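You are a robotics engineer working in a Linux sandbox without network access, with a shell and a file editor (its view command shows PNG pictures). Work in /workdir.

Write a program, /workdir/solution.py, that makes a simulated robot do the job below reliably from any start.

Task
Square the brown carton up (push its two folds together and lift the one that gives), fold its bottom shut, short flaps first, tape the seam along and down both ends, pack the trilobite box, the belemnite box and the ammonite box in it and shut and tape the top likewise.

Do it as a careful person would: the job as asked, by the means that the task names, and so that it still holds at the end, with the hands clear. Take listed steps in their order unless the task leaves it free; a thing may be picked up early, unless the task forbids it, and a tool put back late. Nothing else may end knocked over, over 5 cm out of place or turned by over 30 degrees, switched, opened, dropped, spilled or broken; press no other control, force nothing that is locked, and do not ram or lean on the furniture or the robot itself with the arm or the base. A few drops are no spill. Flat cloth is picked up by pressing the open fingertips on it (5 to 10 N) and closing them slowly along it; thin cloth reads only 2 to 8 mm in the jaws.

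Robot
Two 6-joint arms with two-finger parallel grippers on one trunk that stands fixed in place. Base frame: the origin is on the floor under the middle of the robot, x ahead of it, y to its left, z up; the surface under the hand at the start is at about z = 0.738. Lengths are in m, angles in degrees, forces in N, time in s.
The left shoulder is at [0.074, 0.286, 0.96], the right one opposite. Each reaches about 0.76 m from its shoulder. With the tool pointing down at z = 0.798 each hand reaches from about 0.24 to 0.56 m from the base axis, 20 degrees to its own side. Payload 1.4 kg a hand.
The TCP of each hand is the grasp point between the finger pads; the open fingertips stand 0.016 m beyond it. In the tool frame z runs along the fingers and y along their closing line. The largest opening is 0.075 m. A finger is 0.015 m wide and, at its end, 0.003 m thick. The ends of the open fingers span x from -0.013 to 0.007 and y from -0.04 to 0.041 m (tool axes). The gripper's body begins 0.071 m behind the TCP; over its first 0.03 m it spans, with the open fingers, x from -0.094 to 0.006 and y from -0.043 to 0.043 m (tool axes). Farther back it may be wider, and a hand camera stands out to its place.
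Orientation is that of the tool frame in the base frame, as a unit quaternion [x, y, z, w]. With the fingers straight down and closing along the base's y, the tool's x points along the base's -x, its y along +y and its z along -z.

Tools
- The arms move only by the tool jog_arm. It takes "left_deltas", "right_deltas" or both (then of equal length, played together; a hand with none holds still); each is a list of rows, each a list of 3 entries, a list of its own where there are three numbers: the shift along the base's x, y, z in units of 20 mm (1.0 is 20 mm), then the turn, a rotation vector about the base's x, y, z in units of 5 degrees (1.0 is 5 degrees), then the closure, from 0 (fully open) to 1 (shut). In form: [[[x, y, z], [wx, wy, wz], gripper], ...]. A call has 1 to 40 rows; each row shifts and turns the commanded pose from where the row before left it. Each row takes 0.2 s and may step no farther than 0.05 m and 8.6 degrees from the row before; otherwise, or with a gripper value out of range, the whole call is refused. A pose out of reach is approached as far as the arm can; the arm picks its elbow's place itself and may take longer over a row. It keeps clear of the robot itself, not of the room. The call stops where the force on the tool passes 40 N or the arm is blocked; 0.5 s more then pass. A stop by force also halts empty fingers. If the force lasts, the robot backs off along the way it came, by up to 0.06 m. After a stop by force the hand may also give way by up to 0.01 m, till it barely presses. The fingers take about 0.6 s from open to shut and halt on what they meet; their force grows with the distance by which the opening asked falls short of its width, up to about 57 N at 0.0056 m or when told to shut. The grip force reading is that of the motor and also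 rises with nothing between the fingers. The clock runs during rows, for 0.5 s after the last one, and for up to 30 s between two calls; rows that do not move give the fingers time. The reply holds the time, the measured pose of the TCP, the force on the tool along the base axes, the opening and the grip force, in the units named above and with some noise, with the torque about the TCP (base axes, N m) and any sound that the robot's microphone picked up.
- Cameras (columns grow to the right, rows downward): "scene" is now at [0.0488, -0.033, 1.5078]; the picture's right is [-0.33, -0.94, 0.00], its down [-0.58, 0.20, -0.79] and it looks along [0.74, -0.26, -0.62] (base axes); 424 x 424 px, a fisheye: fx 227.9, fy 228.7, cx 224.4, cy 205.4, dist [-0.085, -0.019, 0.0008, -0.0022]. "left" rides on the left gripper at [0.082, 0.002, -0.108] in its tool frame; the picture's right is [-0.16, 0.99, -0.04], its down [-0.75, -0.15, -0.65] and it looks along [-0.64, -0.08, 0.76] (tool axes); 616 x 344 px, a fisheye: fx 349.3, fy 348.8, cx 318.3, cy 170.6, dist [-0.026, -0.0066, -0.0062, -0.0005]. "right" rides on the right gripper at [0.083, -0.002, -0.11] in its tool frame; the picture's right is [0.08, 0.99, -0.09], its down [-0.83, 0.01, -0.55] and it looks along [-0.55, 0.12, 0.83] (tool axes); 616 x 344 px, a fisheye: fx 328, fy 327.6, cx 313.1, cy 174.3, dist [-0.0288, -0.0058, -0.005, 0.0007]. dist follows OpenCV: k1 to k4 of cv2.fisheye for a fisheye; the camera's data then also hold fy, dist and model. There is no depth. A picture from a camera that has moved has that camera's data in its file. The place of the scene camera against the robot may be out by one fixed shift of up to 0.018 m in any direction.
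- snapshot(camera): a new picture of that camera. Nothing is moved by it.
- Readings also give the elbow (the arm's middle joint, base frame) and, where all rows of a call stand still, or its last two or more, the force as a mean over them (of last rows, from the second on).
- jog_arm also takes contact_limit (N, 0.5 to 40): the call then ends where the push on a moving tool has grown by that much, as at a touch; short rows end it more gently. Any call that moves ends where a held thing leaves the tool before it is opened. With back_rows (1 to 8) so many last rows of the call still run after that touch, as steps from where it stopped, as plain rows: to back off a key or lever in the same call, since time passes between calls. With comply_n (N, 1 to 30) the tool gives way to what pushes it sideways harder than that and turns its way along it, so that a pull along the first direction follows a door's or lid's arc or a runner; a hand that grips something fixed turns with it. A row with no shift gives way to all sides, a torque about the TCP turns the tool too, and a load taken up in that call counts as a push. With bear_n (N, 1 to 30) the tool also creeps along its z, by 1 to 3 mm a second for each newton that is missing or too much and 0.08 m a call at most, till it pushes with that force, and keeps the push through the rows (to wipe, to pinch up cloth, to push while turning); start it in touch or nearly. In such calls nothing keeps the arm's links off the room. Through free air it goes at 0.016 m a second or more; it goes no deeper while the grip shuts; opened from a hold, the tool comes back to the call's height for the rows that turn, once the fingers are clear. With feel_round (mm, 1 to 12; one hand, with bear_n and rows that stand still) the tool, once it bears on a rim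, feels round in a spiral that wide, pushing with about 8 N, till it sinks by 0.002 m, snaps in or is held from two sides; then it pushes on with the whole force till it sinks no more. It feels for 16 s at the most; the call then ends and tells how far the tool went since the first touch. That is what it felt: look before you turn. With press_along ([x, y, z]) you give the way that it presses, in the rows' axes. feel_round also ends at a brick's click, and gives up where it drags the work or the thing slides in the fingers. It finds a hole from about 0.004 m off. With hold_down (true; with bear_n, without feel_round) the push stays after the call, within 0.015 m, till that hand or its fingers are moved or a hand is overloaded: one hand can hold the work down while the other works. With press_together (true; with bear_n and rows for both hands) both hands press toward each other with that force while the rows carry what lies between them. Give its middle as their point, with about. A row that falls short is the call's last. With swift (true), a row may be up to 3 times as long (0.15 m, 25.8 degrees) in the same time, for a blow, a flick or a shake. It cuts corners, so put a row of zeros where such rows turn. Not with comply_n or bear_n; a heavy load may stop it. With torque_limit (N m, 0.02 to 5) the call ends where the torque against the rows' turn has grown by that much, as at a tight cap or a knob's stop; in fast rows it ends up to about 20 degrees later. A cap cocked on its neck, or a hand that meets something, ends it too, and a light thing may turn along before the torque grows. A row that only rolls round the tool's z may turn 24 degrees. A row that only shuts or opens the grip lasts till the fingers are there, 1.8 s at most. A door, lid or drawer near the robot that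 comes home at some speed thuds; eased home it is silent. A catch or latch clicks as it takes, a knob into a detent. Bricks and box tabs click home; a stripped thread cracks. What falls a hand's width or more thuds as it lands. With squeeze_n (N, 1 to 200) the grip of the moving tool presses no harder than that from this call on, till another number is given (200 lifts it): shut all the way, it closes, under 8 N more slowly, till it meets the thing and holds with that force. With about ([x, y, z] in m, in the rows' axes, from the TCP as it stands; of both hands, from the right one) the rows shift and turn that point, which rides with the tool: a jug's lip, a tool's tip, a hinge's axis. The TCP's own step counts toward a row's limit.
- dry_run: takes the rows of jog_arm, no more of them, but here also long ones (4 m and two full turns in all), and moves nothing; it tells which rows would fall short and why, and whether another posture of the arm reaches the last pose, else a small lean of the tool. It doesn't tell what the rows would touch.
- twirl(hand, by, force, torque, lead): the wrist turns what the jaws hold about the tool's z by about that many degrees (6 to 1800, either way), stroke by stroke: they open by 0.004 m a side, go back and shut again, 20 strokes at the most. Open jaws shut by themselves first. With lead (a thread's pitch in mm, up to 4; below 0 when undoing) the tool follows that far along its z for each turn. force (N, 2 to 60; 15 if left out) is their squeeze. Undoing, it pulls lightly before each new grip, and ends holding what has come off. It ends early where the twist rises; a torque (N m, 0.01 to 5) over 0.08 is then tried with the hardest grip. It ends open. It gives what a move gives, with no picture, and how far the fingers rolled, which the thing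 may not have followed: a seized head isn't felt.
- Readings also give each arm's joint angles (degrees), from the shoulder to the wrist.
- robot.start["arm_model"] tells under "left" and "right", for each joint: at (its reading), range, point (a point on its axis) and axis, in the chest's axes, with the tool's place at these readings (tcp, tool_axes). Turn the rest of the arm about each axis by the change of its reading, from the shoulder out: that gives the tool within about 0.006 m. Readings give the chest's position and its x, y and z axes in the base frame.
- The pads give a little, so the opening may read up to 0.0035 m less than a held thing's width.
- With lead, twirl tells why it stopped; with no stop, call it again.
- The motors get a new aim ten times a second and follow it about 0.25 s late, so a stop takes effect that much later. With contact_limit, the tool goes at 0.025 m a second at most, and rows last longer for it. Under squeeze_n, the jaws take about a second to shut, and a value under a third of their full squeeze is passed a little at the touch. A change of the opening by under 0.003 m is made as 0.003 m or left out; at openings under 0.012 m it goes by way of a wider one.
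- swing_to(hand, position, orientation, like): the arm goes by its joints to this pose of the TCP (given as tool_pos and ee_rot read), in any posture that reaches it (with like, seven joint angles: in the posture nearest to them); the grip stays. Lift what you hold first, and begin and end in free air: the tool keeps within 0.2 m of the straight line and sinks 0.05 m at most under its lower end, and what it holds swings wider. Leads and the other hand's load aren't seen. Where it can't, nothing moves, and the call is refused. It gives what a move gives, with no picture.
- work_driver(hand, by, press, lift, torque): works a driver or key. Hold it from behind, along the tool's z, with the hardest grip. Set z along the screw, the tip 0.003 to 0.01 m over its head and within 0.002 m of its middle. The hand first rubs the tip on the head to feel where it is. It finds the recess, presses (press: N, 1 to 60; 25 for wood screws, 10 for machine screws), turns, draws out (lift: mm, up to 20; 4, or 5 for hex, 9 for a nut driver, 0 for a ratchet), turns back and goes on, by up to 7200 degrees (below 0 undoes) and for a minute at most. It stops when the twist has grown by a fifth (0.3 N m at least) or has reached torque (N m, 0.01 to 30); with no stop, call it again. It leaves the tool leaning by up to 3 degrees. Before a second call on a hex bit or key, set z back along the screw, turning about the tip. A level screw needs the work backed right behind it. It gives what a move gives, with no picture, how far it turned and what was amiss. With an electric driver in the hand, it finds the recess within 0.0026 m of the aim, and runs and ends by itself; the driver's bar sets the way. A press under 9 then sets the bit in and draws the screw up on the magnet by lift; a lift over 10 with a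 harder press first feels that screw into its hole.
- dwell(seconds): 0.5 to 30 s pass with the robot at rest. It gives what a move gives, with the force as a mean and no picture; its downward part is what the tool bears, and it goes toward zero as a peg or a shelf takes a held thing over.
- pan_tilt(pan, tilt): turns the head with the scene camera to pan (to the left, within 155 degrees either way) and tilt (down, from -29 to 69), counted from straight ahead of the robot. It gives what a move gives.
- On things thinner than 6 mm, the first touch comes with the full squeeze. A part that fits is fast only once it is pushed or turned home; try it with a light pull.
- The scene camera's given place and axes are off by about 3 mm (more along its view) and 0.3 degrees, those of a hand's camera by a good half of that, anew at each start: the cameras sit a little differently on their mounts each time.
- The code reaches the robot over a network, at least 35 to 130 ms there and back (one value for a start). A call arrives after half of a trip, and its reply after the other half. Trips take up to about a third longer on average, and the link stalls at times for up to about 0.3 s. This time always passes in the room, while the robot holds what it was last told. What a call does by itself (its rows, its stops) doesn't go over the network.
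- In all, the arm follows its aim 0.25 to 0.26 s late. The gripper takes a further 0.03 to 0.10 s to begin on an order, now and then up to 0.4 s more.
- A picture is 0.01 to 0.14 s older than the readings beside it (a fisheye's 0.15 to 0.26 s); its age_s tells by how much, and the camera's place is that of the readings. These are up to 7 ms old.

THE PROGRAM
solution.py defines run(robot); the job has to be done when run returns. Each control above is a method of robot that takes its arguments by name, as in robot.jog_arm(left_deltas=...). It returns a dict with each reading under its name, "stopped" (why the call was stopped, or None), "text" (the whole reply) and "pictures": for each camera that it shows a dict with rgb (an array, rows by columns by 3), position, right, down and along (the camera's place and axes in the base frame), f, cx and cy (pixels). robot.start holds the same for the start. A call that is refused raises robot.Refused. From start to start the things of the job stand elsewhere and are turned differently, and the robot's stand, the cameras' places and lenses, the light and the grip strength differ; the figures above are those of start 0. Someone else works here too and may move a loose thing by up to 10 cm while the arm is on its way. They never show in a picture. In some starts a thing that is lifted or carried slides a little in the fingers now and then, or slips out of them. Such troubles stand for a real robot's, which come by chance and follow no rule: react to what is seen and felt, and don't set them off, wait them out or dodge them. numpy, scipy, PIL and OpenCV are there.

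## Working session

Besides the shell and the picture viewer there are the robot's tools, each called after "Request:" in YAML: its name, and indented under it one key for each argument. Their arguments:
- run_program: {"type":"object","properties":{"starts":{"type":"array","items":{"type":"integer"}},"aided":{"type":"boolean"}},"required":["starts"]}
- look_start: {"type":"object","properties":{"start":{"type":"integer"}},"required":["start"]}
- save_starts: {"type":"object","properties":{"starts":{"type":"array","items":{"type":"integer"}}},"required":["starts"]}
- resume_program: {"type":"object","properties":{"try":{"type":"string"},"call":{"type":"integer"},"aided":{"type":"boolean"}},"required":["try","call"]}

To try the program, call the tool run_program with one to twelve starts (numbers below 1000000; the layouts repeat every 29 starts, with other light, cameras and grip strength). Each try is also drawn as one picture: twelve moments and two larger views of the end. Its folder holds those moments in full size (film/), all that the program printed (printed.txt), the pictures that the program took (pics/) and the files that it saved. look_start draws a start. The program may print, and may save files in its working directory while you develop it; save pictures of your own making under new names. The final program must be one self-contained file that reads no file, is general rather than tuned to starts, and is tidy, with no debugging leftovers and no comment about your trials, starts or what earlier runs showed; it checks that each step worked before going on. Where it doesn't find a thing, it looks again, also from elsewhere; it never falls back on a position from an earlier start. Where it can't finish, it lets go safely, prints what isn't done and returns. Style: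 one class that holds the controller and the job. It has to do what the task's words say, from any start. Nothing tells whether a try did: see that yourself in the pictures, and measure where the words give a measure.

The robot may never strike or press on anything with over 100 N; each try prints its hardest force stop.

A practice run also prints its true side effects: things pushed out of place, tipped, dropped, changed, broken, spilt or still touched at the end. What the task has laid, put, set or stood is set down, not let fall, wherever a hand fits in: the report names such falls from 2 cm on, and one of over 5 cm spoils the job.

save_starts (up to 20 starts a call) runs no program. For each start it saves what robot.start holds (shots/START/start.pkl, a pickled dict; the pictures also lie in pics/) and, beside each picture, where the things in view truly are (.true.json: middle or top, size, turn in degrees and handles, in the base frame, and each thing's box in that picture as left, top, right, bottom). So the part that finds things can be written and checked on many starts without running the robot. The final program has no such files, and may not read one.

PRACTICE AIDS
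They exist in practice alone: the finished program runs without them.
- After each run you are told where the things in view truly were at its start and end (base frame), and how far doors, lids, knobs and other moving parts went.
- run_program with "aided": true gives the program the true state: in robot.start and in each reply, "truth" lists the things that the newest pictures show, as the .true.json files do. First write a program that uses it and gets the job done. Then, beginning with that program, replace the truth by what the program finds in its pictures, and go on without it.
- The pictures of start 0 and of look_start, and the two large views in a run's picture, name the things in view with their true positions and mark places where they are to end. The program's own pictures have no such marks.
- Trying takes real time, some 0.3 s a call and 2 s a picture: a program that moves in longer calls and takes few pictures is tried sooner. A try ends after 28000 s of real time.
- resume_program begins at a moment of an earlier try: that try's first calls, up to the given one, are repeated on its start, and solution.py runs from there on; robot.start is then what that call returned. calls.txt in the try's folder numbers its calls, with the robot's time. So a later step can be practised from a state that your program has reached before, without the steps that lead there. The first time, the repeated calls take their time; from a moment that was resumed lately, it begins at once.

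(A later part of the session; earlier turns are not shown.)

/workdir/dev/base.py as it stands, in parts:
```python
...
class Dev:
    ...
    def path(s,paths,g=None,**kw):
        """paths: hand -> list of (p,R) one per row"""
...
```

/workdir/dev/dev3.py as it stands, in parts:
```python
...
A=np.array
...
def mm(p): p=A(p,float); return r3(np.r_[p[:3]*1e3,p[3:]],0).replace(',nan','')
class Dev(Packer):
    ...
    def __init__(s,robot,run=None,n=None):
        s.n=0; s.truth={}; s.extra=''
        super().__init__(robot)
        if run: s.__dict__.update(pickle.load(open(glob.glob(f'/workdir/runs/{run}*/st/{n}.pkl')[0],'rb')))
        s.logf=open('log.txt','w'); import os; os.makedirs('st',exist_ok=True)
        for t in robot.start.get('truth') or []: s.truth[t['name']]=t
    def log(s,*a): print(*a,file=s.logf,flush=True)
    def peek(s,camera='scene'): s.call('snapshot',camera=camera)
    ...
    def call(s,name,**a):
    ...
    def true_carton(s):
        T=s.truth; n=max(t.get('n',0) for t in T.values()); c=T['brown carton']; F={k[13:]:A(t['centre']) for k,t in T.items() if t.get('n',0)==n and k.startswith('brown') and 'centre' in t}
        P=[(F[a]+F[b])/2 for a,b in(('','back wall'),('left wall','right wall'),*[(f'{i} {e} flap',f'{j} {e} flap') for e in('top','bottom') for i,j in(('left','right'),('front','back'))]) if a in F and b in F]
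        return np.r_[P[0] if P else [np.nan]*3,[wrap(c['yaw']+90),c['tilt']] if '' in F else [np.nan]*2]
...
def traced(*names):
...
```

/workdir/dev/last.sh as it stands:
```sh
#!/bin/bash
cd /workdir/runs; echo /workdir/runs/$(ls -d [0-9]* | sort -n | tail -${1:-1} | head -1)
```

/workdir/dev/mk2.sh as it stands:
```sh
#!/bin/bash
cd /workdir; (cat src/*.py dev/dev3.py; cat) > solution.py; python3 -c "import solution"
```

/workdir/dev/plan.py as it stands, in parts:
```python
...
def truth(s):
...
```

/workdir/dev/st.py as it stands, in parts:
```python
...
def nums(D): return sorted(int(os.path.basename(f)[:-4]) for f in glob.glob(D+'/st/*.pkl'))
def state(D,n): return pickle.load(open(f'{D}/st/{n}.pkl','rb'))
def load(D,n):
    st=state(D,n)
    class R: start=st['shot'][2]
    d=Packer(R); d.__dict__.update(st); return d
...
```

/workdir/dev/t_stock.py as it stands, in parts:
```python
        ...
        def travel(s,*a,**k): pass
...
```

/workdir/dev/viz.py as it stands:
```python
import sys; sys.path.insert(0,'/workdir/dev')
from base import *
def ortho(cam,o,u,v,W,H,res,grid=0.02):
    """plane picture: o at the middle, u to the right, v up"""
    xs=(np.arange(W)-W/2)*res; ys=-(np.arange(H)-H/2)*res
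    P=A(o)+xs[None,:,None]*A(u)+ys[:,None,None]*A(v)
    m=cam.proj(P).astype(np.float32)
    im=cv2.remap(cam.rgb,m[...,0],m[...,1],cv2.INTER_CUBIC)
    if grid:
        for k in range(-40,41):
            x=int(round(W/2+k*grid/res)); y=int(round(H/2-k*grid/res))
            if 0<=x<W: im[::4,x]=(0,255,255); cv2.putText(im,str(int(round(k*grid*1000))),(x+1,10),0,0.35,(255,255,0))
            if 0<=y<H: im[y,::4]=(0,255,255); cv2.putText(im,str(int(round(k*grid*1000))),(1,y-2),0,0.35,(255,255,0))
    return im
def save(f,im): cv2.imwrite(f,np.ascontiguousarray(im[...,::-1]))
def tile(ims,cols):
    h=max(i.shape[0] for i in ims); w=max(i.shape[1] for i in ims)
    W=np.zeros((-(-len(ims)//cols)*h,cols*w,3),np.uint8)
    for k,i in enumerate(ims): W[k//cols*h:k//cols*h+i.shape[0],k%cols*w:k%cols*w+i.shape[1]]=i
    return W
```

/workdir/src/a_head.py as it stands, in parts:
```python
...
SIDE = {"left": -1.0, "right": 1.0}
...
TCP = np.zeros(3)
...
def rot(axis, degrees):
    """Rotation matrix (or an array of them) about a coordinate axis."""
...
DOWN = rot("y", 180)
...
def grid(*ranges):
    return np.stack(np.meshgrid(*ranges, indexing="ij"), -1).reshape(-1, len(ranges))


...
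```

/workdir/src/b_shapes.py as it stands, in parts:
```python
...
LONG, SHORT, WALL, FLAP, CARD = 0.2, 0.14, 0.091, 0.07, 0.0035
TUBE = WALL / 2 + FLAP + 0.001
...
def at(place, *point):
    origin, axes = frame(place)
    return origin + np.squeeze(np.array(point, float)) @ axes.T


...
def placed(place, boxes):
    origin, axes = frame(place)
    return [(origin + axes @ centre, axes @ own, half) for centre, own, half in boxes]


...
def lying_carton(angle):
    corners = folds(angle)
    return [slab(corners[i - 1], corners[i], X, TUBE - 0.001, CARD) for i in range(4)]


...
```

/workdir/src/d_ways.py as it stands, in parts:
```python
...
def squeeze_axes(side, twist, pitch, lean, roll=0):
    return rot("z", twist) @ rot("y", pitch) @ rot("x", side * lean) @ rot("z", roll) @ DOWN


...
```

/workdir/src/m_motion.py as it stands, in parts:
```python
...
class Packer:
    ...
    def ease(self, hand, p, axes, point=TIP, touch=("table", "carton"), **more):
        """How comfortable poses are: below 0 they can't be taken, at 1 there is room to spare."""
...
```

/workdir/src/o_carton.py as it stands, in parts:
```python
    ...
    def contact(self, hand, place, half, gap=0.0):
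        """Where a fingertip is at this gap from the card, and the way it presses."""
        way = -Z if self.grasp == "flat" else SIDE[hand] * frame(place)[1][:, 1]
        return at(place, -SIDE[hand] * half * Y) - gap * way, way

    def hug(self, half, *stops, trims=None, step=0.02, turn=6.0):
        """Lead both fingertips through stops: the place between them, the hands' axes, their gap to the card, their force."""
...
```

```bash
cd /workdir && cat dev/crop.py; cd runs/061*; python3 - <<'EOF'
import cv2,numpy as np
a=[cv2.imread(f) for f in ('v097_left.png','v098_right.png','v103_left.png','v104_right.png')]
cv2.imwrite('/tmp/a.png',np.vstack([np.hstack(a[:2]),np.hstack(a[2:])]))
EOF
```

```text
#!/usr/bin/env python3
"""crop.py cols scale  glob:x,y,w,h ...  (hand pictures are turned by 180 first) -> /tmp/a.png"""
import sys,glob,cv2,subprocess; sys.path.insert(0,'/workdir/dev')
from viz import tile
D=subprocess.check_output('/workdir/dev/last.sh').decode().strip(); ims=[]
for a in sys.argv[3:]:
    g,b=a.split(':'); b=[float(v) for v in b.split(',')]; x,y,w,h=map(int,b[:4]); k=b[4] if len(b)>4 else float(sys.argv[2])
    for f in sorted(glob.glob(g if '/' in g else D+'/'+g)):
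        im=cv2.imread(f); im=im if 'scene' in f else im[::-1,::-1]
        im=cv2.resize(im[y:y+h,x:x+w],None,fx=k,fy=k,interpolation=cv2.INTER_CUBIC if k>1 else cv2.INTER_AREA); cv2.putText(im,f.split('/')[-1][1:-4].replace('_scene',''),(2,12),0,0.45,(0,255,255)); ims.append(im)
cv2.imwrite('/tmp/a.png',tile(ims,int(sys.argv[1])))
```

View /tmp/a.png

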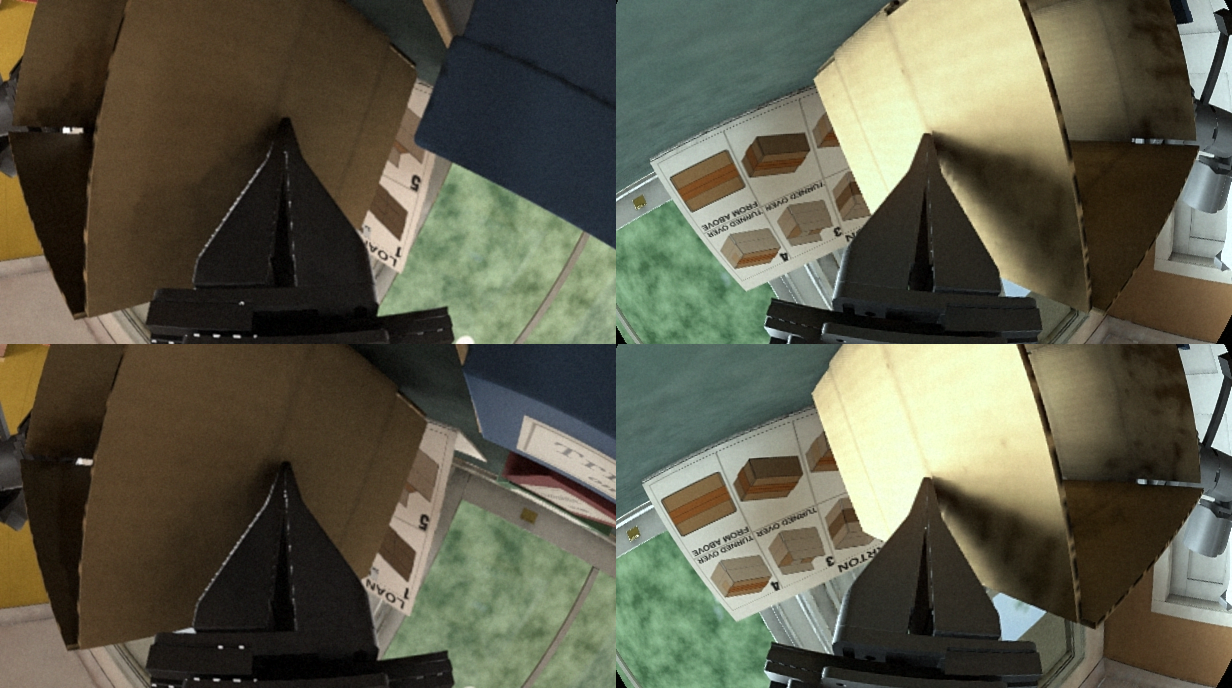

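```bash
cd /workdir && dev/mk2.sh <<'EOF'
traced('plan_fold')
def run(robot):
    d=Dev(robot,'060',94); half=LONG/2+CARD
    axes={h:d.aim[h][1] for h in SIDE}
    def walls(): d.log('   walls',*[mm(d.truth['brown carton %s wall'%k]['centre']) for k in('left','right')])
    for px,F in((-.025,4),(-.01,4),(-.036,8),(-.055,4),(-.025,8)):
        c=d.true_carton(); d.log('--',px,F)
        start=np.r_[at(c[:4],[px,0,0]),c[3]]
        d.hug(half,(start,axes,.015,0),(start,axes,0,0),(start,axes,0,F),step=.01)
        d.hug(half,(start+[0,0,.02,0],axes,0,F),step=.007); walls()
        d.call('dwell',seconds=3); walls()
        d.hug(half,(start,axes,0,F),(start,axes,0,0),(start,axes,.02,0),step=.01)
EOF
```

```text
(no output)
```

Request:
resume_program:
  try: "060_start17"
  call: 94
  aided: true

```text
start 17: the program crashed; ended at 187 s after 0 calls; force stops 0; side effects: none; picture: runs/062_start17/film.png
truly, at the start (base frame, m): brown carton middle [0.4, -0.171, 0.749], turned -100.0 degrees; trilobite box middle [0.297, 0.035, 0.773], turned 91.0 degrees; brown carton inside top [0.361, -0.163, 0.821], turned -100.0 degrees; belemnite box middle [0.461, 0.043, 0.773], turned -99.0 degrees; ammonite box middle [0.377, 0.035, 0.773], turned 169.0 degrees; brown carton front bottom flap middle [0.32, -0.156, 0.749], turned to 0.0 degrees (shut 90.0, open 0.0); brown carton left bottom flap middle [0.329, -0.127, 0.755], turned to 0.0 degrees (shut 90.0, open 0.0); brown carton back bottom flap middle [0.295, -0.294, 0.758], turned to 0.0 degrees (shut 90.0, open 0.0); brown carton left wall middle [0.405, -0.141, 0.755], turned to 2.0 degrees (shut 90.0, open 0.0); brown carton back wall middle [0.375, -0.308, 0.758], turned to 178.0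 degrees (shut 90.0, open 0.0); brown carton front top flap middle [0.48, -0.185, 0.749], turned to 0.0 degrees (shut 90.0, open 0.0); brown carton left top flap middle [0.481, -0.155, 0.755], turned to 0.0 degrees (shut 90.0, open 0.0); brown carton back top flap middle [0.455, -0.323, 0.758], turned to 0.0 degrees (shut 90.0, open 0.0); loan board middle [0.377, 0.035, 0.753], turned 90.0 degrees; carton leaflet middle [0.721, -0.25, 0.88], turned -82.0 degrees; red tape gun middle [0.407, -0.552, 0.776], turned -6.0 degrees
truly, at the end (base frame, m): brown carton middle [0.396, -0.188, 0.749], turned -86.0 degrees; trilobite box middle [0.297, 0.035, 0.773], turned 91.0 degrees; belemnite box middle [0.461, 0.043, 0.773], turned -99.0 degrees; ammonite box middle [0.377, 0.035, 0.773], turned 169.0 degrees; brown carton right bottom flap middle [0.326, -0.292, 0.821], turned to -0.0 degrees (shut 90.0, open 0.0); brown carton right wall middle [0.403, -0.287, 0.821], turned to 92.2 degrees (shut 90.0, open 0.0); brown carton left wall middle [0.388, -0.083, 0.821], turned to 92.2 degrees (shut 90.0, open 0.0); brown carton left bottom flap middle [0.311, -0.089, 0.821], turned to 0.0 degrees (shut 90.0, open 0.0); loan board middle [0.377, 0.035, 0.753], turned 90.0 degrees; brown carton left top flap middle [0.465, -0.078, 0.821], turned to 1.2 degrees (shut 90.0, open 0.0); brown carton right top flap middle [0.48, -0.281, 0.821], turned to -0.0 degrees (shut 90.0, open 0.0); brown carton back bottom flap middle [0.314, -0.188, 0.893], turned to 0.0 degrees (shut 90.0, open 0.0); brown carton back wall middle [0.395, -0.182, 0.893], turned to 87.8 degrees (shut 90.0, open 0.0); brown carton front bottom flap middle [0.314, -0.194, 0.749], turned to 0.1 degrees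 (shut 90.0, open 0.0); brown carton back top flap middle [0.476, -0.176, 0.893], turned to 0.0 degrees (shut 90.0, open 0.0); brown carton front top flap middle [0.477, -0.182, 0.749], turned to 0.0 degrees (shut 90.0, open 0.0)
truly, parts that move: brown carton front bottom flap turns from 90 (shut) to 0 (open) degrees: 0 at the start, 0 to 0.1 on the way, 0.1 at the end; brown carton left bottom flap turns from 90 (shut) to 0 (open) degrees: 0 at the start, 0 to 0 on the way, 0 at the end; brown carton back bottom flap turns from 90 (shut) to 0 (open) degrees: 0 at the start, 0 to 0 on the way, 0 at the end; brown carton left wall turns from 90 (shut) to 0 (open) degrees: 2 at the start, 2 to 92.2 on the way, 92.2 at the end; brown carton back wall turns from 90 (shut) to 0 (open) degrees: 178 at the start, 87.8 to 178 on the way, 87.8 at the end; brown carton front top flap turns from 90 (shut) to 0 (open) degrees: 0 at the start, 0 to 0 on the way, 0 at the end; brown carton left top flap turns from 90 (shut) to 0 (open) degrees: 0 at the start, 0 to 1.2 on the way, 1.2 at the end; brown carton back top flap turns from 90 (shut) to 0 (open) degrees: 0 at the start, 0 to 0 on the way, 0 at the end
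Traceback (most recent call last):
  File "solution.py", line 1571, in run
    d.hug(half,(start,axes,.015,0),(start,axes,0,0),(start,axes,0,F),step=.01)
    ~~~~~^^^^^^^^^^^^^^^^^^^^^^^^^^^^^^^^^^^^^^^^^^^^^^^^^^^^^^^^^^^^^^^^^^^^^
  File "solution.py", line 923, in hug
    return self.sweep(paths, step=step, turn=turn)
           ~~~~~~~~~~^^^^^^^^^^^^^^^^^^^^^^^^^^^^^
  File "solution.py", line 640, in sweep
    count = int((np.linalg.norm(legs, axis=-1) / [step, turn, 3]).max() - 1e-6) + 1
            ~~~^^^^^^^^^^^^^^^^^^^^^^^^^^^^^^^^^^^^^^^^^^^^^^^^^^^^^^^^^^^^^^^^
ValueError: cannot convert float NaN to integer
```

```bash
cd /workdir && dev/lg
```

```text
-- -0.025 4
            ~~~^^^^^^^^^^^^^^^^^^^^^^^^^^^^^^^^^^^^^^^^^^^^^^^^^^^^^^^^^^^^^^^^
ValueError: cannot convert float NaN to integer
```

```bash
cd /workdir && sed -i "s/for t in robot.start.get('truth') or \[\]: s.truth\[t\['name'\]\]=t/for t in robot.start.get('truth') or []: s.truth[t['name']]=dict(t,n=s.n)/" dev/dev3.py && dev/re
```

```text
(no output)
```

Request:
resume_program:
  try: "060_start17"
  call: 94
  aided: true

```text
start 17: the program ran to its end; ended at 232 s after 20 calls; force stops 0; side effects: none; picture: runs/063_start17/film.png
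truly, at the start (base frame, m): brown carton middle [0.4, -0.171, 0.749], turned -100.0 degrees; trilobite box middle [0.297, 0.035, 0.773], turned 91.0 degrees; brown carton inside top [0.361, -0.163, 0.821], turned -100.0 degrees; belemnite box middle [0.461, 0.043, 0.773], turned -99.0 degrees; ammonite box middle [0.377, 0.035, 0.773], turned 169.0 degrees; brown carton front bottom flap middle [0.32, -0.156, 0.749], turned to 0.0 degrees (shut 90.0, open 0.0); brown carton left bottom flap middle [0.329, -0.127, 0.755], turned to 0.0 degrees (shut 90.0, open 0.0); brown carton back bottom flap middle [0.295, -0.294, 0.758], turned to 0.0 degrees (shut 90.0, open 0.0); brown carton left wall middle [0.405, -0.141, 0.755], turned to 2.0 degrees (shut 90.0, open 0.0); brown carton back wall middle [0.375, -0.308, 0.758], turned to 178.0 degrees (shut 90.0, open 0.0); brown carton front top flap middle [0.48, -0.185, 0.749], turned to 0.0 degrees (shut 90.0, open 0.0); brown carton left top flap middle [0.481, -0.155, 0.755], turned to 0.0 degrees (shut 90.0, open 0.0); brown carton back top flap middle [0.455, -0.323, 0.758], turned to 0.0 degrees (shut 90.0, open 0.0); loan board middle [0.377, 0.035, 0.753], turned 90.0 degrees; carton leaflet middle [0.721, -0.25, 0.88], turned -82.0 degrees; red tape gun middle [0.407, -0.552, 0.776], turned -6.0 degrees
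truly, at the end (base frame, m): brown carton middle [0.413, -0.143, 0.749], turned -83.0 degrees; trilobite box middle [0.297, 0.035, 0.773], turned 91.0 degrees; belemnite box middle [0.461, 0.043, 0.773], turned -99.0 degrees; ammonite box middle [0.377, 0.035, 0.773], turned 169.0 degrees; brown carton left bottom flap middle [0.328, -0.081, 0.815], turned to 1.3 degrees (shut 90.0, open 0.0); brown carton right bottom flap middle [0.352, -0.282, 0.814], turned to 1.3 degrees (shut 90.0, open 0.0); brown carton right wall middle [0.429, -0.273, 0.814], turned to 65.2 degrees (shut 90.0, open 0.0); brown carton left wall middle [0.405, -0.071, 0.815], turned to 65.2 degrees (shut 90.0, open 0.0); loan board middle [0.377, 0.035, 0.753], turned 90.0 degrees; brown carton right top flap middle [0.505, -0.264, 0.814], turned to -0.0 degrees (shut 90.0, open 0.0); brown carton back wall middle [0.42, -0.201, 0.88], turned to 114.8 degrees (shut 90.0, open 0.0); brown carton back bottom flap middle [0.339, -0.211, 0.881], turned to -0.9 degrees (shut 90.0, open 0.0); brown carton front bottom flap middle [0.332, -0.153, 0.749], turned to 0.0 degrees (shut 90.0, open 0.0); brown carton left top flap middle [0.482, -0.063, 0.815], turned to 1.2 degrees (shut 90.0, open 0.0); brown carton back top flap middle [0.501, -0.192, 0.88], turned to 0.1 degrees (shut 90.0, open 0.0); brown carton front top flap middle [0.494, -0.134, 0.749], turned to 0.1 degrees (shut 90.0, open 0.0)
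truly, parts that move: brown carton front bottom flap turns from 90 (shut) to 0 (open) degrees: 0 at the start, -0.4 to 0.1 on the way, 0 at the end; brown carton left bottom flap turns from 90 (shut) to 0 (open) degrees: 0 at the start, 0 to 6.4 on the way, 1.3 at the end; brown carton back bottom flap turns from 90 (shut) to 0 (open) degrees: 0 at the start, -1.2 to 0 on the way, -0.9 at the end; brown carton left wall turns from 90 (shut) to 0 (open) degrees: 2 at the start, 2 to 92.2 on the way, 65.2 at the end; brown carton back wall turns from 90 (shut) to 0 (open) degrees: 178 at the start, 87.8 to 178 on the way, 114.8 at the end; brown carton front top flap turns from 90 (shut) to 0 (open) degrees: 0 at the start, 0 to 0.1 on the way, 0.1 at the end; brown carton left top flap turns from 90 (shut) to 0 (open) degrees: 0 at the start, 0 to 1.2 on the way, 1.2 at the end; brown carton back top flap turns from 90 (shut) to 0 (open) degrees: 0 at the start, 0 to 0.1 on the way, 0.1 at the end
```

```bash
cd /workdir && dev/lg
```

```text
-- -0.025 4
95 t189 hug l [362,-84,822] e[-1,0,1] F[2,-6,-2] | r [373,-289,819] e[-5,1,-2] F[3,6,0] C=[397,-182,822,4,0] lw=91
96 t191 hug l [358,-85,836] e[-6,-2,-5] F[0,-3,1] | r [378,-290,842] e[0,0,1] F[1,4,1] C=[398,-182,836,7,6] lw=87
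 walls [386,-80,831] [409,-283,841]
 walls [384,-80,830] [408,-282,841]
98 t196 hug l [361,-61,816] e[-1,3,-5] | r [382,-314,821] e[3,-4,0] C=[394,-181,821,7,0] lw=86
-- -0.01 4
99 t198 hug l [371,-81,825] e[-1,-1,4] F[3,-7,-3] | r [391,-284,817] e[-6,1,-4] F[3,6,0] C=[394,-180,821,6,0] lw=81
100 t199 hug l [370,-90,853] e[-2,-11,12] F[1,-3,-1] | r [396,-284,842] e[-1,1,1] F[1,5,0] C=[395,-182,832,8,8] lw=67
 walls [380,-82,819] [410,-281,846]
 walls [378,-81,818] [408,-280,845]
102 t205 hug l [369,-58,817] e[-1,2,-4] | r [403,-309,821] e[3,-4,0] C=[394,-180,818,9,0] lw=72 rbf=1
-- -0.036 8
103 t207 hug l [341,-86,824] e[-1,-3,6] F[4,-12,-4] | r [370,-286,812] e[-5,2,-5] F[-1,7,2] NEAR {'l:stand': -2} C=[394,-178,818,9,0]
104 t208 hug l [344,-101,865] e[2,-18,28] F[2,-8,-3] | r [368,-278,843] e[-7,9,5] F[3,9,-2] C=[394,-174,832,9,11] bbf=-1 lw=54 rbf=6
 walls [379,-75,815] [409,-273,850]
 walls [379,-75,815] [409,-273,850]
106 t214 hug l [337,-59,814] e[-2,4,-3] | r [380,-311,818] e[2,-4,0] NEAR {'l:stand': -2} C=[398,-174,814,8,0] lw=65 rbf=1
-- -0.055 4
107 t216 hug l [330,-82,821] e[1,-3,7] F[2,-6,-2] | r [353,-283,812] e[-5,1,-2] F[1,5,0] NEAR {'l:stand': -15} C=[399,-174,816,9,0] lbf=6 lw=68 rbf=5
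108 t217 hug l [325,-93,851] e[-4,-14,17] F[3,-5,-3] | r [355,-281,835] e[-3,3,0] F[0,4,1] NEAR {'l:stand': -12} C=[400,-171,828,9,6] lw=62 rbf=4
 walls [384,-71,817] [415,-271,838]
 walls [384,-71,817] [415,-271,838]
110 t222 hug l [325,-55,809] e[-2,4,-6] | r [364,-308,813] e[4,-3,-2] NEAR {'l:stand': -15} C=[408,-174,815,8,0] lbf=1 lw=66 rbf=1
-- -0.025 8
111 t225 hug l [370,-76,822] e[1,-1,7] F[4,-12,-4] | r [389,-278,811] e[-8,2,-4] F[3,10,0] NEAR {'l:stand': -5} C=[407,-174,816,7,0] lw=69 rbf=3
112 t226 hug l [371,-91,863] e[3,-16,28] F[2,-9,-3] | r [392,-275,837] e[-5,5,2] F[1,9,0] C=[409,-171,829,8,8] lw=59 rbf=4
 walls [395,-71,816] [422,-271,842]
 walls [395,-71,816] [422,-271,842]
114 t232 hug l [364,-53,813] e[-1,2,-2] | r [402,-304,814] e[2,-4,-1] C=[416,-172,814,7,0] lw=65 rbf=1
```

```bash
cd /workdir && for r in 032 056 057 058 059; do echo "== $r"; sed -n '/^def run/,$p' runs/$r*/solution.py | cut -c1-220 | head -n 16; done
```

```text
== 032
def run(robot):
    d=Dev(robot,'031',62); l,r='left','right'; d.strict=False
    T=0.747
    C=d.truth['brown carton']; Rc=rot('z',C['yaw']+90); s=-Rc[:,1]; f=Rc[:,0]; y0=C['yaw']+90
    M=A(C['centre'])+.072*Z-.028*f+.004*s
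    def both(M,yaw,gap,F,pitch=0,step=.01,lean=40):
        Rc=rot('z',yaw); s=-Rc[:,1]
        d.play({h:d.line(h,[(M+SIDE[h]*(.1035+gap)*s,Rc@rot('y',pitch)@rot('z',SIDE[h]*20)@rot('x',SIDE[h]*lean)@DOWN,-SIDE[h]*F*s+.4*Z*(F>0))],step=step,turn=4) for h in SIDE})
    d.play({h:d.arc(h,M+SIDE[h]*.125*s+.13*Z,Rc@rot('y',-35)@rot('z',SIDE[h]*20)@rot('x',SIDE[h]*40)@DOWN) for h in SIDE})
    both(M,y0,.02,0,-55,.02); both(M,y0,0,3,-55); d.see('grip')
    both(M+.1*Z+.04*X,y0,0,3,-55); d.see('100')
    M2=A([.45,-.2,T+.175])
    both(M2,0,0,3,-22); d.see('pitch')
    both(M2-.024*Z,0,0,3,-22,.004); d.see('down')
    both(M2-.024*Z,0,.03,0,-22,.005); d.see('free')
    d.mark(); d.done()
== 056
def run(robot):
    d=Dev(robot,'052',40); d.nudge('left',.05*Z); d.rest('left'); r='right'; k=1
    for roll,lean in [(0,0),(0,15),(0,27),(0,40),(0,52),(45,25),(45,45),(90,15),(90,30),(90,45),(-45,25),(-45,45),(-90,15),(-90,30),(-90,45)]:
        R=squeeze_axes(1,0,0,lean,roll); c=d.true_carton()[:4]; c[2]=d.table; d.set_carton(c); p=at(c,0,.0,.011); k=1 if c[0]<.4 else -1
        if d.ease(r,p[None],R)[0]<0: d.log('RES',roll,lean,'no'); continue
        d.travel({r:(p+.03*Z,R)}); d.move(r,(p,R),(p,R,-5*Z),step=.01); a=d.pose(r,TIP)[0]; c0=d.true_carton()
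        d.move(r,(p+.03*k*X,R,-5*Z+1.5*k*X),step=.01); d.log('RES',roll,lean,mm(d.pose(r,TIP)[0]-a),mm(d.true_carton()-c0))
        d.move(r,(p+.03*k*X,R),(p+.03*k*X+.03*Z,R))
== 057
def run(robot):
    d=Dev(robot,'052',40); r='right'; d.nudge('left',-.017*Z,-15*Z)
    for roll,lean in [(0,5),(0,25),(0,38),(0,55),(90,25),(90,48)]:
        R=squeeze_axes(1,0,0,lean,roll); p=at(d.carton,-.03,-.03,.011)
        d.travel({r:(p+.03*Z,R)}); d.move(r,(p,R),(p,R,-8*Z),step=.01); a=d.pose(r,TIP)[0]; o=[]
        for k in (2,3.5,5,7,9):
            d.move(r,(p,R,-8*Z+k*X)); F=d.force(r); o+=['%.0f:%s'%((d.pose(r,TIP)[0]-a)[0]*1e3,r3(F,1))]
        d.log('RES',roll,lean,*o,mm(d.true_carton())); p=d.pose(r,TIP)[0]
        d.move(r,(p,R),(p+.03*Z,R))
== 058
def run(robot):
    d=Dev(robot,'054',92); half=LONG/2+CARD
    ax={h:d.aim[h][1] for h in SIDE}
    def rel():
        T=d.truth; g=lambda k:A(T['brown carton'+k]['centre']); l,r,b=g(' left wall'),g(' right wall'),g(' back wall'); up=unit(b-(l+r)/2); fw=unit(l-g(' left bottom flap'))
        d.log('REL',*[mm((d.pose(h,TIP)[0]-c)@A([fw,np.cross(up,fw),up]).T) for h,c in zip(SIDE,(l,r))],'z',l[2],r[2])
    p=np.r_[at(d.carton,[-0.036, -0.012, SHORT / 2 + CARD]),d.carton[3]]; tr={'left':-.004,'right':.004}
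    d.hug(half,(p,ax,.015,0),(p,ax,0,0),(p,ax,0,4),trims=tr,step=.01); d.peek(); rel(); d.call('dwell',seconds=3); rel()
    for k in range(1,7):
        d.hug(half,(p+[0,0,.003*k,0],ax,0,4),trims=tr,step=.013); rel()
== 059
def run(robot):
    d=Dev(robot,'054',92); half=LONG/2+CARD
    ax={h:d.aim[h][1] for h in SIDE}; L0=ax['left']
    def rel():
        d.peek(); T=d.truth; g=lambda k:A(T['brown carton'+k]['centre']); l,r,b=g(' left wall'),g(' right wall'),g(' back wall'); up=unit(b-(l+r)/2); fw=unit(l-g(' left bottom flap'))
        return l,r,np.cross(fw,up),heading(fw),[mm((d.pose(h,TIP)[0]-c)@A([fw,np.cross(up,fw),up]).T) for h,c in zip(SIDE,(l,r))],T['brown carton left wall']['now']
    for n,F,up in (((0,-.3,1),4,0),((0,-.64,1),4,1),((0,-.64,1),7,0),((.3,-.3,1),4,0),((-.3,-.3,1),4,0),((-.3,-.64,1),4,0),((.3,-.64,1),4,0),((0,-1.2,1),4,0),((-.3,-1.2,1),4,0)):
        l,r,nin,yaw,*_=rel(); a=L0@unit(n); c=np.cross(a,nin); ax['left']=turn_by(unit(c)*np.degrees(np.arcsin(np.linalg.norm(c))))@L0
        ax['left']=max((turn_by(nin*t)@ax['left'] for t in range(-60,61,15)),key=lambda R:d.ease('left',l[None]-.03*X,R,carton=[])[0]+.01*R[2,0])
        p=np.r_[(l+r)/2-.03*X,yaw]; p[2]=.82; tr={'left':-.004,'right':.004}
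        d.hug(half,(p,ax,.025,0),(p,ax,0,0),(p,ax,0,F),trims=tr,step=.01); a=rel()
        d.sweep({h:[(d.aimed(h,TIP)[0]+.014*Z,ax[h],d.aim[h][2]+up*Z*(h=='left'))] for h in SIDE},step=.007); b=rel()
        d.log('RES',n,F,up,'rise',mm([b[0][2]-a[0][2],b[1][2]-a[1][2],0]),a[4],b[4],a[5],b[5],r3(d.force('left'),1),r3(d.force('right'),1),d.extra)
        d.hug(half,(p,ax,0,F),(p,ax,0,0),(p,ax,.025,0),trims=tr,step=.01)
```

```bash
cd /workdir && grep -h RES runs/057*/log.txt runs/059*/log.txt | cut -c1-190; cut -c1-230 runs/032*/log.txt | head -n 24
```

```text
RES 0 5 1:[3,0.6,-10.5] 2:[4.6,0.5,-10.6] 16:[5.3,0.6,-10.4] 26:[6.6,0.6,-9.6] 92:[2.5,0.3,-5.6] [408,-256,754,7,0]
RES 0 25 1:[2.9,0.9,-10.8] 1:[4.5,0.7,-10.5] 3:[6.1,0.8,-10.6] 20:[7,0.9,-10.6] 40:[7.1,0.4,-9.4] [414,-256,754,9,0]
RES 0 38 1:[2.6,0.8,-9.7] 7:[4,1.3,-10.1] 11:[5.4,1.5,-10.4] 24:[6.4,1.4,-10.3] 42:[6.7,1.2,-9.7] [422,-256,754,11,0]
RES 0 55 3:[2.4,0.6,-9.3] 8:[3.8,1.2,-9.7] 16:[4.2,0.7,-9.5] 26:[4.9,0.3,-9.3] 42:[4.6,-0.2,-8.7] [423,-258,754,12,0]
RES 90 25 1:[4.1,1.5,-15] 2:[5.7,1.4,-14.7] 2:[7.3,1.4,-14.8] 45:[5.8,1,-10.5] 90:[3,0.6,-7] [428,-257,754,13,0]
RES 90 48 22:[1.9,2.1,-12.2] 42:[0.7,1,-9.9] 53:[0.9,1,-8.6] 66:[1.3,1.2,-6.9] 76:[2,1.8,-5.8] [428,-257,754,13,0]
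RES (0, -0.3, 1) 4 0 rise [0,17,0] ['[-32,-2,2]', '[-35,-3,3]'] ['[-34,-2,16]', '[-35,-2,4]'] 78.3 73.5 [0.4,-2.2,-0.7] [0.6,4.4,-0.3] 
RES (0, -0.64, 1) 4 1 rise [-3,17,0] ['[-32,-2,-1]', '[-37,-3,5]'] ['[-33,-1,30]', '[-35,-5,6]'] 73.1 60.0 [0.5,-2.5,0] [1.1,5.2,-0.5] 
RES (0, -0.64, 1) 7 0 rise [0,36,0] ['[-31,-2,8]', '[-38,-3,7]'] ['[-29,-1,23]', '[-34,-5,-10]'] 67.1 54.1 [1.3,-5.3,0.2] [1.4,7.7,-0.6] 
RES (0.3, -0.3, 1) 4 0 rise [0,16,0] ['[-35,1,4]', '[-36,-3,8]'] ['[-34,1,31]', '[-35,-3,9]'] 65.9 60.8 [1.3,-3.5,-1.8] [2.5,6.2,-0.8] 
RES (-0.3, -0.3, 1) 4 0 rise [0,18,0] ['[-31,-2,7]', '[-36,-2,8]'] ['[-33,-1,20]', '[-35,-2,8]'] 68.0 63.6 [0.9,-2,-0.5] [2.1,5.3,0] 
RES (-0.3, -0.64, 1) 4 0 rise [1,18,0] ['[-32,-1,2]', '[-33,-3,6]'] ['[-33,0,8]', '[-32,-2,7]'] 72.0 69.6 [1,-2.4,1] [2.6,6.1,-0.7] 
RES (0.3, -0.64, 1) 4 0 rise [0,19,0] ['[-34,1,-4]', '[-33,-2,3]'] ['[-34,1,15]', '[-33,-2,4]'] 78.2 73.0 [0.7,-3,-0.3] [2.5,6.5,-1.2] 
RES (0, -1.2, 1) 4 0 rise [3,16,0] ['[-34,-1,-4]', '[-34,-2,3]'] ['[-34,-1,-2]', '[-34,-3,3]'] 80.8 79.3 [0.8,-2.4,2.1] [3.7,7,-1.4] 
RES (-0.3, -1.2, 1) 4 0 rise [4,14,0] ['[-30,-1,-4]', '[-32,-3,3]'] ['[-30,0,-4]', '[-32,-2,3]'] 81.6 80.6 [0.7,-2.6,2.4] [1.3,5.5,-0.4] 
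63 t62 l [393,-62,947] e[-3,-3,-4] F[5,-4,1] w0 q[36,29,79,42,62,0] | r [340,-304,950] e[-4,-1,-1] F[2,-1,1] w0 q[-23,-6,119,54,49,-38] 
64 t64 l [388,-55,812] e[-7,6,-9] F[0,0,1] w0 q[39,31,117,-12,71,-3] | r [329,-298,815] e[-15,4,-6] F[1,0,2] w0 q[-26,-4,158,-3,44,-41] 
65 t65 l [389,-83,825] e[-2,-3,4] F[-2,7,3] w0 q[41,32,115,-14,72,-2] | r [345,-281,825] e[-3,2,4] F[1,-7,0] w0 q[-20,-6,159,-10,46,-34]  C=[403,-181,750,-102,0]
  # 66 grip  C=[403,-181,750,-102,1]
67 t68 l [430,-81,918] e[-1,-1,-3] F[0,3,-3] w0 q[38,27,97,10,70,-4] | r [389,-281,925] e[0,2,4] F[0,-4,-3] w0 q[-16,-14,138,15,48,-30]  C=[390,-172,844,-101,39]
  # 68 100  C=[389,-171,844,-101,39]
69 t70 l [455,-98,927] e[5,-1,5] F[-7,6,-1] w0 q[34,53,43,57,62,14] | r [454,-302,922] e[4,2,0] F[-5,-1,-1] w0 q[-15,34,76,72,50,-44]  C=[396,-195,874,-90,73] lw=89 rbf=2
  # 70 pitch  C=[392,-194,875,-91,74]
71 t72 l [451,-95,908] e[1,1,10] F[4,0,1] w0 q[34,52,49,53,62,14] | r [449,-300,902] e[-1,3,4] F[0,-3,2] w0 q[-15,34,80,68,50,-44]  C=[388,-193,861,-91,77] lw=88 ftf=2
  # 72 down 
73 t74 l [453,-63,891] e[3,4,-7] F[6,-3,0] w0 q[31,49,59,49,61,11] | r [449,-334,898] e[-1,-1,0] F[-4,3,-2] w0 q[-19,37,75,73,52,-49]  C=[428,-193,864,-92,90] lw=87 ftf=1 btf=1 rbf=1
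  # 74 free 
MARK  75
```

```bash
cd /workdir && grep -h RES runs/055*/log.txt runs/056*/log.txt | cut -c1-150; sed -n '/^def run/,$p' runs/055*/solution.py | cut -c1-200 | head; grep -v RES runs/057*/log.txt | sed -E 's/ q\[[^]]*\]//g' | tail -n 26 | cut -c1-130
```

```text
RES 0 0 [-11,1,2] [-4,1,0,0,0]
RES 0 15 [18,0,0] [8,0,0,0,0]
RES 0 27 [-15,0,2] [-7,1,0,0,0]
RES 0 40 [29,3,0] [15,1,0,0,0]
RES 0 52 [-28,0,2] [-2,0,0,0,0]
RES 45 25 [-8,-1,2] [-3,0,0,0,0]
RES 45 45 [-35,2,1] [0,0,0,0,0]
RES 90 15 [-11,0,1] [-4,1,0,0,0]
RES 90 30 [-7,-1,1] [-1,0,0,0,0]
RES 90 45 [-42,5,2] [0,0,0,0,0]
RES -45 25 [-14,-1,1] [-5,1,0,0,0]
RES -45 45 no
RES -90 15 [35,0,0] [12,0,0,0,0]
RES -90 30 [-20,0,2] [-9,1,0,0,0]
RES -90 45 no
def run(robot):
    d=Dev(robot,'054',92); half=LONG/2+CARD
    ax={h:d.aim[h][1] for h in SIDE}; d.log(*[r3(ax[h].T,2) for h in SIDE])
    p=np.r_[at(d.carton,[-0.036, -0.012, SHORT / 2 + CARD]),d.carton[3]]; tr={'left':-.004,'right':.004}
    d.hug(half,(p,ax,.015,0),(p,ax,0,0),(p,ax,0,4),trims=tr,step=.01); d.peek('left'); d.peek('right')
    for k in range(1,7):
        d.hug(half,(p+[0,0,.012*k,0],ax,0,4),trims={h:v*(1-k/10) for h,v in tr.items()},step=.013)
        if k==3: d.peek('left'); d.peek('right')
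64 t110  r [421,-300,762] e[39,-7,5] F[7,1,-10] w0  C=[422,-256,754,11,0]
65 t112  r [424,-296,789] e[3,4,-3] w0 
66 t113 travel r [381,-293,785] e[-1,-1,-2] w0 
67 t115  r [381,-293,758] e[-2,-1,0] F[0,0,-9] w0  C=[422,-257,754,11,0]
68 t116  r [385,-294,759] e[2,-1,2] F[2,1,-9] w0 
69 t116  r [389,-295,760] e[6,-2,2] F[4,1,-10] w0 
70 t117  r [397,-295,760] e[14,-2,3] F[4,1,-9] w0 
71 t118  r [407,-295,761] e[24,-3,3] F[5,0,-9] w0 
72 t119  r [423,-297,761] e[41,-4,4] F[5,0,-9] w0  C=[423,-258,754,12,0]
73 t121  r [424,-295,790] e[1,2,-1] w0  C=[424,-258,754,12,0]
74 t125 travel r [380,-292,788] e[-3,0,0] w0 
75 t127  r [376,-294,763] e[-7,-1,6] F[2,2,-14] w0  bbf=1
76 t127  r [377,-292,765] e[-6,0,7] F[4,2,-15] w0 
77 t128  r [377,-292,765] e[-5,0,7] F[6,1,-15] w0 
78 t129  r [378,-292,765] e[-5,1,8] F[7,1,-15] w0 
79 t130  r [421,-296,769] e[38,-4,12] F[6,1,-11] w0  C=[428,-257,754,13,0]
80 t131  r [466,-301,782] e[83,-8,24] F[3,1,-7] w0 
81 t132  r [468,-301,809] e[2,0,-3] w0 
82 t134 travel r [376,-294,784] e[-7,-2,-3] w0 
83 t136  r [380,-289,764] e[-3,4,7] F[1,0,-12] w0 
84 t137  r [402,-297,766] e[20,-5,8] F[2,2,-12] w0 
85 t138  r [422,-301,766] e[40,-9,9] F[1,1,-10] w0 
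86 t138  r [433,-305,766] e[50,-12,9] F[1,1,-9] w0 
87 t139  r [446,-310,767] e[64,-17,9] F[1,1,-7] w0 
88 t140  r [456,-315,768] e[73,-23,10] F[2,2,-6] w0 
89 t142  r [459,-313,798] e[3,2,1] w0 
```

```bash
cd /workdir
dev/mk2.sh <<'EOF'
traced('plan_fold')
def run(robot):
    d=Dev(robot,'060',94); half=LONG/2+CARD
    def walls(): d.log('   walls',*[mm(d.truth['brown carton %s wall'%k]['centre']) for k in('left','right')])
    c=d.true_carton(); start=np.r_[at(c[:4],[-.03,0,0]),c[3]]; high=d.spot+[0,0,.19,0]; holds={}
    options=grid(range(-90,1,15),(60,70,80),range(0,360,30))
    for h,side in SIDE.items():
        own=squeeze_axes(side,0,*options.T)
        e=np.min([d.ease(h,at(p,-side*(half+.002)*Y),rot('z',p[3])@rot('y',a)@own,carton=placed(p,[(TCP,np.eye(3),A([.15,half,.17]))])) for p,a in((start,0),(high,0),(high,45))],0)
        k=np.argmax(np.minimum(e,.8)-abs(options[:,1]-62)/200); holds[h]=own[k]; d.log(h,options[k],e[k])
    ax=lambda p,a:{h:rot('z',p[3])@rot('y',a)@holds[h] for h in SIDE}
    d.travel({h:(d.contact(h,start,half,.04)[0]+.02*Z,ax(start,0)[h]) for h in SIDE})
    d.hug(half,(start,ax(start,0),.015,0),(start,ax(start,0),0,0),(start,ax(start,0),0,3.5),step=.01)
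    for t in (.2,.5,1):
        p=start+(high-start)*t; d.hug(half,(p,ax(p,0),0,3.5),step=.012); d.peek()
    d.hug(half,(high,ax(high,45),0,3.5),turn=4); d.peek()
    d.hug(half,(high,ax(high,45),0,2)); d.peek()
    low=d.spot+[0,0,TUBE+.03,0]
    d.hug(half,(low,ax(high,45),0,2),step=.006); d.peek()
    d.hug(half,(low,ax(high,45),0,0),(low,ax(high,45),.025,0),step=.006); d.peek()
EOF
```

```text
(no output)
```

Request:
resume_program:
  try: "060_start17"
  call: 94
  aided: true

```text
start 17: the program ran to its end; ended at 205 s after 16 calls; force stops 0; side effects: none; picture: runs/064_start17/film.png
truly, at the start (base frame, m): brown carton middle [0.4, -0.171, 0.749], turned -100.0 degrees; trilobite box middle [0.297, 0.035, 0.773], turned 91.0 degrees; brown carton inside top [0.361, -0.163, 0.821], turned -100.0 degrees; belemnite box middle [0.461, 0.043, 0.773], turned -99.0 degrees; ammonite box middle [0.377, 0.035, 0.773], turned 169.0 degrees; brown carton front bottom flap middle [0.32, -0.156, 0.749], turned to 0.0 degrees (shut 90.0, open 0.0); brown carton left bottom flap middle [0.329, -0.127, 0.755], turned to 0.0 degrees (shut 90.0, open 0.0); brown carton back bottom flap middle [0.295, -0.294, 0.758], turned to 0.0 degrees (shut 90.0, open 0.0); brown carton left wall middle [0.405, -0.141, 0.755], turned to 2.0 degrees (shut 90.0, open 0.0); brown carton back wall middle [0.375, -0.308, 0.758], turned to 178.0 degrees (shut 90.0, open 0.0); brown carton front top flap middle [0.48, -0.185, 0.749], turned to 0.0 degrees (shut 90.0, open 0.0); brown carton left top flap middle [0.481, -0.155, 0.755], turned to 0.0 degrees (shut 90.0, open 0.0); brown carton back top flap middle [0.455, -0.323, 0.758], turned to 0.0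 degrees (shut 90.0, open 0.0); loan board middle [0.377, 0.035, 0.753], turned 90.0 degrees; carton leaflet middle [0.721, -0.25, 0.88], turned -82.0 degrees; red tape gun middle [0.407, -0.552, 0.776], turned -6.0 degrees
truly, at the end (base frame, m): brown carton middle [0.421, -0.178, 0.749], turned -77.0 degrees; trilobite box middle [0.297, 0.035, 0.773], turned 91.0 degrees; belemnite box middle [0.461, 0.043, 0.773], turned -99.0 degrees; ammonite box middle [0.377, 0.035, 0.773], turned 169.0 degrees; brown carton left wall middle [0.401, -0.09, 0.82], turned to 80.6 degrees (shut 90.0, open 0.0); brown carton left top flap middle [0.476, -0.074, 0.82], turned to 1.2 degrees (shut 90.0, open 0.0); brown carton right wall middle [0.446, -0.289, 0.82], turned to 80.6 degrees (shut 90.0, open 0.0); brown carton right bottom flap middle [0.37, -0.306, 0.82], turned to -0.0 degrees (shut 90.0, open 0.0); brown carton right top flap middle [0.521, -0.272, 0.82], turned to -0.0 degrees (shut 90.0, open 0.0); brown carton left bottom flap middle [0.325, -0.107, 0.82], turned to 0.0 degrees (shut 90.0, open 0.0); brown carton back wall middle [0.426, -0.2, 0.891], turned to 99.4 degrees (shut 90.0, open 0.0); brown carton back top flap middle [0.505, -0.182, 0.891], turned to 0.0 degrees (shut 90.0, open 0.0); brown carton back bottom flap middle [0.346, -0.218, 0.891], turned to 0.1 degrees (shut 90.0, open 0.0); loan board middle [0.377, 0.035, 0.753], turned 90.0 degrees; brown carton front top flap middle [0.5, -0.16, 0.749], turned to 0.1 degrees (shut 90.0, open 0.0); brown carton front bottom flap middle [0.341, -0.196, 0.749], turned to 0.1 degrees (shut 90.0, open 0.0)
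truly, parts that move: brown carton front bottom flap turns from 90 (shut) to 0 (open) degrees: 0 at the start, 0 to 0.1 on the way, 0.1 at the end; brown carton left bottom flap turns from 90 (shut) to 0 (open) degrees: 0 at the start, 0 to 0 on the way, 0 at the end; brown carton back bottom flap turns from 90 (shut) to 0 (open) degrees: 0 at the start, 0 to 0.1 on the way, 0.1 at the end; brown carton left wall turns from 90 (shut) to 0 (open) degrees: 2 at the start, 2 to 92.2 on the way, 80.6 at the end; brown carton back wall turns from 90 (shut) to 0 (open) degrees: 178 at the start, 87.8 to 178 on the way, 99.4 at the end; brown carton front top flap turns from 90 (shut) to 0 (open) degrees: 0 at the start, 0 to 0.1 on the way, 0.1 at the end; brown carton left top flap turns from 90 (shut) to 0 (open) degrees: 0 at the start, 0 to 1.2 on the way, 1.2 at the end; brown carton back top flap turns from 90 (shut) to 0 (open) degrees: 0 at the start, 0 to 0 on the way, 0 at the end
```

```bash
cd /workdir && dev/lg
```

```text
left [-45 60 30] 1.0
right [-75 60 270] -0.11526965548846609
95 t190 travel l [356,-42,839] e[1,2,-2] | r [377,-330,838] e[2,0,-3] 
96 t192 hug l [356,-78,817] e[-2,6,-4] F[0,0,0] | r [372,-300,829] e[-1,-10,8] F[0,0,0] STOP row 7 (right hand): the arm was blocked; the commanded pose is now the measured onestopped in row 7 (right 
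97 t194 hug l [365,-89,843] e[-7,0,-1] F[1,-5,-1] | r [384,-297,842] e[-4,-2,-2] F[2,5,-1] C=[401,-187,825,7,2] lw=87
 # 98 scene C=[402,-186,825,7,2]
99 t195 hug l [391,-99,889] e[-3,-3,10] F[2,-5,-2] | r [408,-298,877] e[-2,4,-2] F[0,2,0] C=[418,-186,842,11,13] lw=69
 # 100 scene 
101 t197 hug l [425,-114,946] e[-6,-7,10] F[1,-2,-1] | r [447,-308,929] e[-2,5,-8] F[-1,1,1] NEAR {'r:MARGIN': 0} C=[423,-189,820,13,0] lw=81
 # 102 scene 
103 t200 hug l [428,-111,945] e[-3,-4,8] F[-1,-1,-1] | r [452,-309,934] e[3,4,-2] F[-3,1,1] NEAR {'r:MARGIN': 0}
 # 104 scene 
105 t201 hug l [428,-107,940] e[-3,0,4] F[0,-2,-1] | r [451,-312,934] e[2,2,-3] F[-2,1,1] NEAR {'r:MARGIN': 0}
 # 106 scene 
107 t203 hug l [429,-108,897] e[-2,-1,4] F[0,-2,-1] | r [446,-310,894] e[-3,3,1] F[0,1,0] 
 # 108 scene 
109 t205 hug l [429,-76,889] e[0,6,-4] | r [454,-342,890] e[3,-4,-3] NEAR {'r:MARGIN': -1} C=[424,-189,820,13,0]
 # 110 scene 
```

```bash
cd /workdir && cat dev/py; cat dev/st.py | head -n 20; cat > /tmp/t1.py <<'EOF'
from st import *
d=load('060',94)
for k in list(d.obstacles):
    if k not in('stand','table'): del d.obstacles[k]
tube=[(c-(CARD+SHORT/2)*Z,a,h) for c,a,h in lying_carton(90)]
for spot in ([.41,-.12],[.44,-.12],[.41,-.2],[.45,-.2],[.43,-.28],[.45,-.34],[.5,-.2]):
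  out=[]
  for hand in SIDE:
    for fl in (1,-1):
      best=(-9,)
      for th in (55,65,75,85):
        for gz in (-.03,0,.025):
          for roll in (0,180):
            for fy in (5,30,55,-20):
              own=rot('y',-th)@rot('z',roll)@DOWN; g=A([-.098,fl*.102,gz]); es=[]
              for a,yaw in ((0,5),(40,(5+fy)/2),(80,fy)):
                R=rot('z',yaw)@rot('y',a); c=A([*spot,d.table+.0735*np.cos(np.radians(a))+.1165*np.sin(np.radians(a))])
                boxes=[(c+R@b[0],R@b[1],b[2]) for i,b in enumerate(tube) if i!=(0 if fl>0 else 2)]
                es.append(d.ease(hand,(c+R@g)[None],R@own,TCP,(),opening=.025*(a==0),carton=boxes)[0])
              best=max(best,(round(min(es)-abs(fy-5)/500,2),th,gz,roll,fy))
      out.append((hand[0],fl,*best))
  print(spot,*[' '.join(map(str,o))+' |' for o in out])
EOF
dev/py /tmp/t1.py
```

```text
#!/bin/bash
cd /workdir; PYTHONPATH=$PYTHONPATH:/workdir/dev OMP_NUM_THREADS=1 OPENBLAS_NUM_THREADS=1 python3 "$@"
import sys,glob,pickle,os; sys.path[:0]=['/workdir','/workdir/dev']
from solution import *
import solution as S
def tile(ims,cols):
    h=max(i.shape[0] for i in ims); w=max(i.shape[1] for i in ims)
    W=np.zeros((-(-len(ims)//cols)*h,cols*w,3),np.uint8)
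    for k,i in enumerate(ims): W[k//cols*h:k//cols*h+i.shape[0],k%cols*w:k%cols*w+i.shape[1]]=np.clip(i,0,255)
    return W
def show(ims,cols): cv2.imwrite('/tmp/a.png',tile(ims,cols)[...,::-1])
def nums(D): return sorted(int(os.path.basename(f)[:-4]) for f in glob.glob(D+'/st/*.pkl'))
def state(D,n): return pickle.load(open(f'{D}/st/{n}.pkl','rb'))
def load(D,n):
    st=state(D,n)
    class R: start=st['shot'][2]
    d=Packer(R); d.__dict__.update(st); return d
def view(d,st): d.reading=st['shot'][2]; return d.prepare(*st['shot'][:2])Traceback (most recent call last):
  File "/tmp/t1.py", line 2, in <module>
    d=load('060',94)
  File "/workdir/dev/st.py", line 13, in load
    st=state(D,n)
  File "/workdir/dev/st.py", line 11, in state
    def state(D,n): return pickle.load(open(f'{D}/st/{n}.pkl','rb'))
                                       ~~~~^^^^^^^^^^^^^^^^^^^^^^^^
FileNotFoundError: [Errno 2] No such file or directory: '060/st/94.pkl'
```

```bash
cd /workdir && python3 - <<'EOF'
s=open('dev/st.py').read()
s=s.replace("def state(D,n): return pickle.load(open(f'{D}/st/{n}.pkl','rb'))","def state(D,n): return pickle.load(open(f'{full(D)}/st/{n}.pkl','rb'))")
s=s.replace("def nums(D): return sorted(int(os.path.basename(f)[:-4]) for f in glob.glob(D+","def full(D): return D if '/' in D else sorted(glob.glob(f'/workdir/runs/{D}*'))[0]\ndef nums(D): return sorted(int(os.path.basename(f)[:-4]) for f in glob.glob(full(D)+")
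open('dev/st.py','w').write(s)
EOF
dev/py /tmp/t1.py
```

```text
[0.41, -0.12] l 1 -0.5 55 0.025 180 55 | l -1 -5.95 85 0.025 0 5 | r 1 -0.47 75 0 0 30 | r -1 -5.59 55 -0.03 0 -20 |
[0.44, -0.12] l 1 -0.71 65 -0.03 0 55 | l -1 -5.92 85 0.025 0 5 | r 1 -0.18 75 0 0 55 | r -1 -5.58 65 0 0 -20 |
[0.41, -0.2] l 1 -6.02 85 0.025 0 -20 | l -1 -5.92 85 0.025 0 5 | r 1 -0.42 75 0 0 5 | r -1 -5.72 55 -0.03 0 -20 |
[0.45, -0.2] l 1 -5.97 85 0.025 0 -20 | l -1 -5.92 85 0.025 0 5 | r 1 -0.19 75 0 0 30 | r -1 -0.78 65 0 0 -20 |
[0.43, -0.28] l 1 -5.97 85 0.025 0 -20 | l -1 -5.92 85 0.025 0 5 | r 1 -0.78 55 -0.03 0 55 | r -1 -0.61 65 -0.03 0 5 |
[0.45, -0.34] l 1 -5.92 85 0.025 0 5 | l -1 -5.92 85 0.025 0 5 | r 1 -0.78 55 -0.03 0 55 | r -1 -0.13 75 0 0 -20 |
[0.5, -0.2] l 1 -5.97 85 0.025 0 -20 | l -1 -5.92 85 0.025 0 5 | r 1 -0.18 75 0 0 55 | r -1 -5.69 65 -0.03 0 -20 |
```

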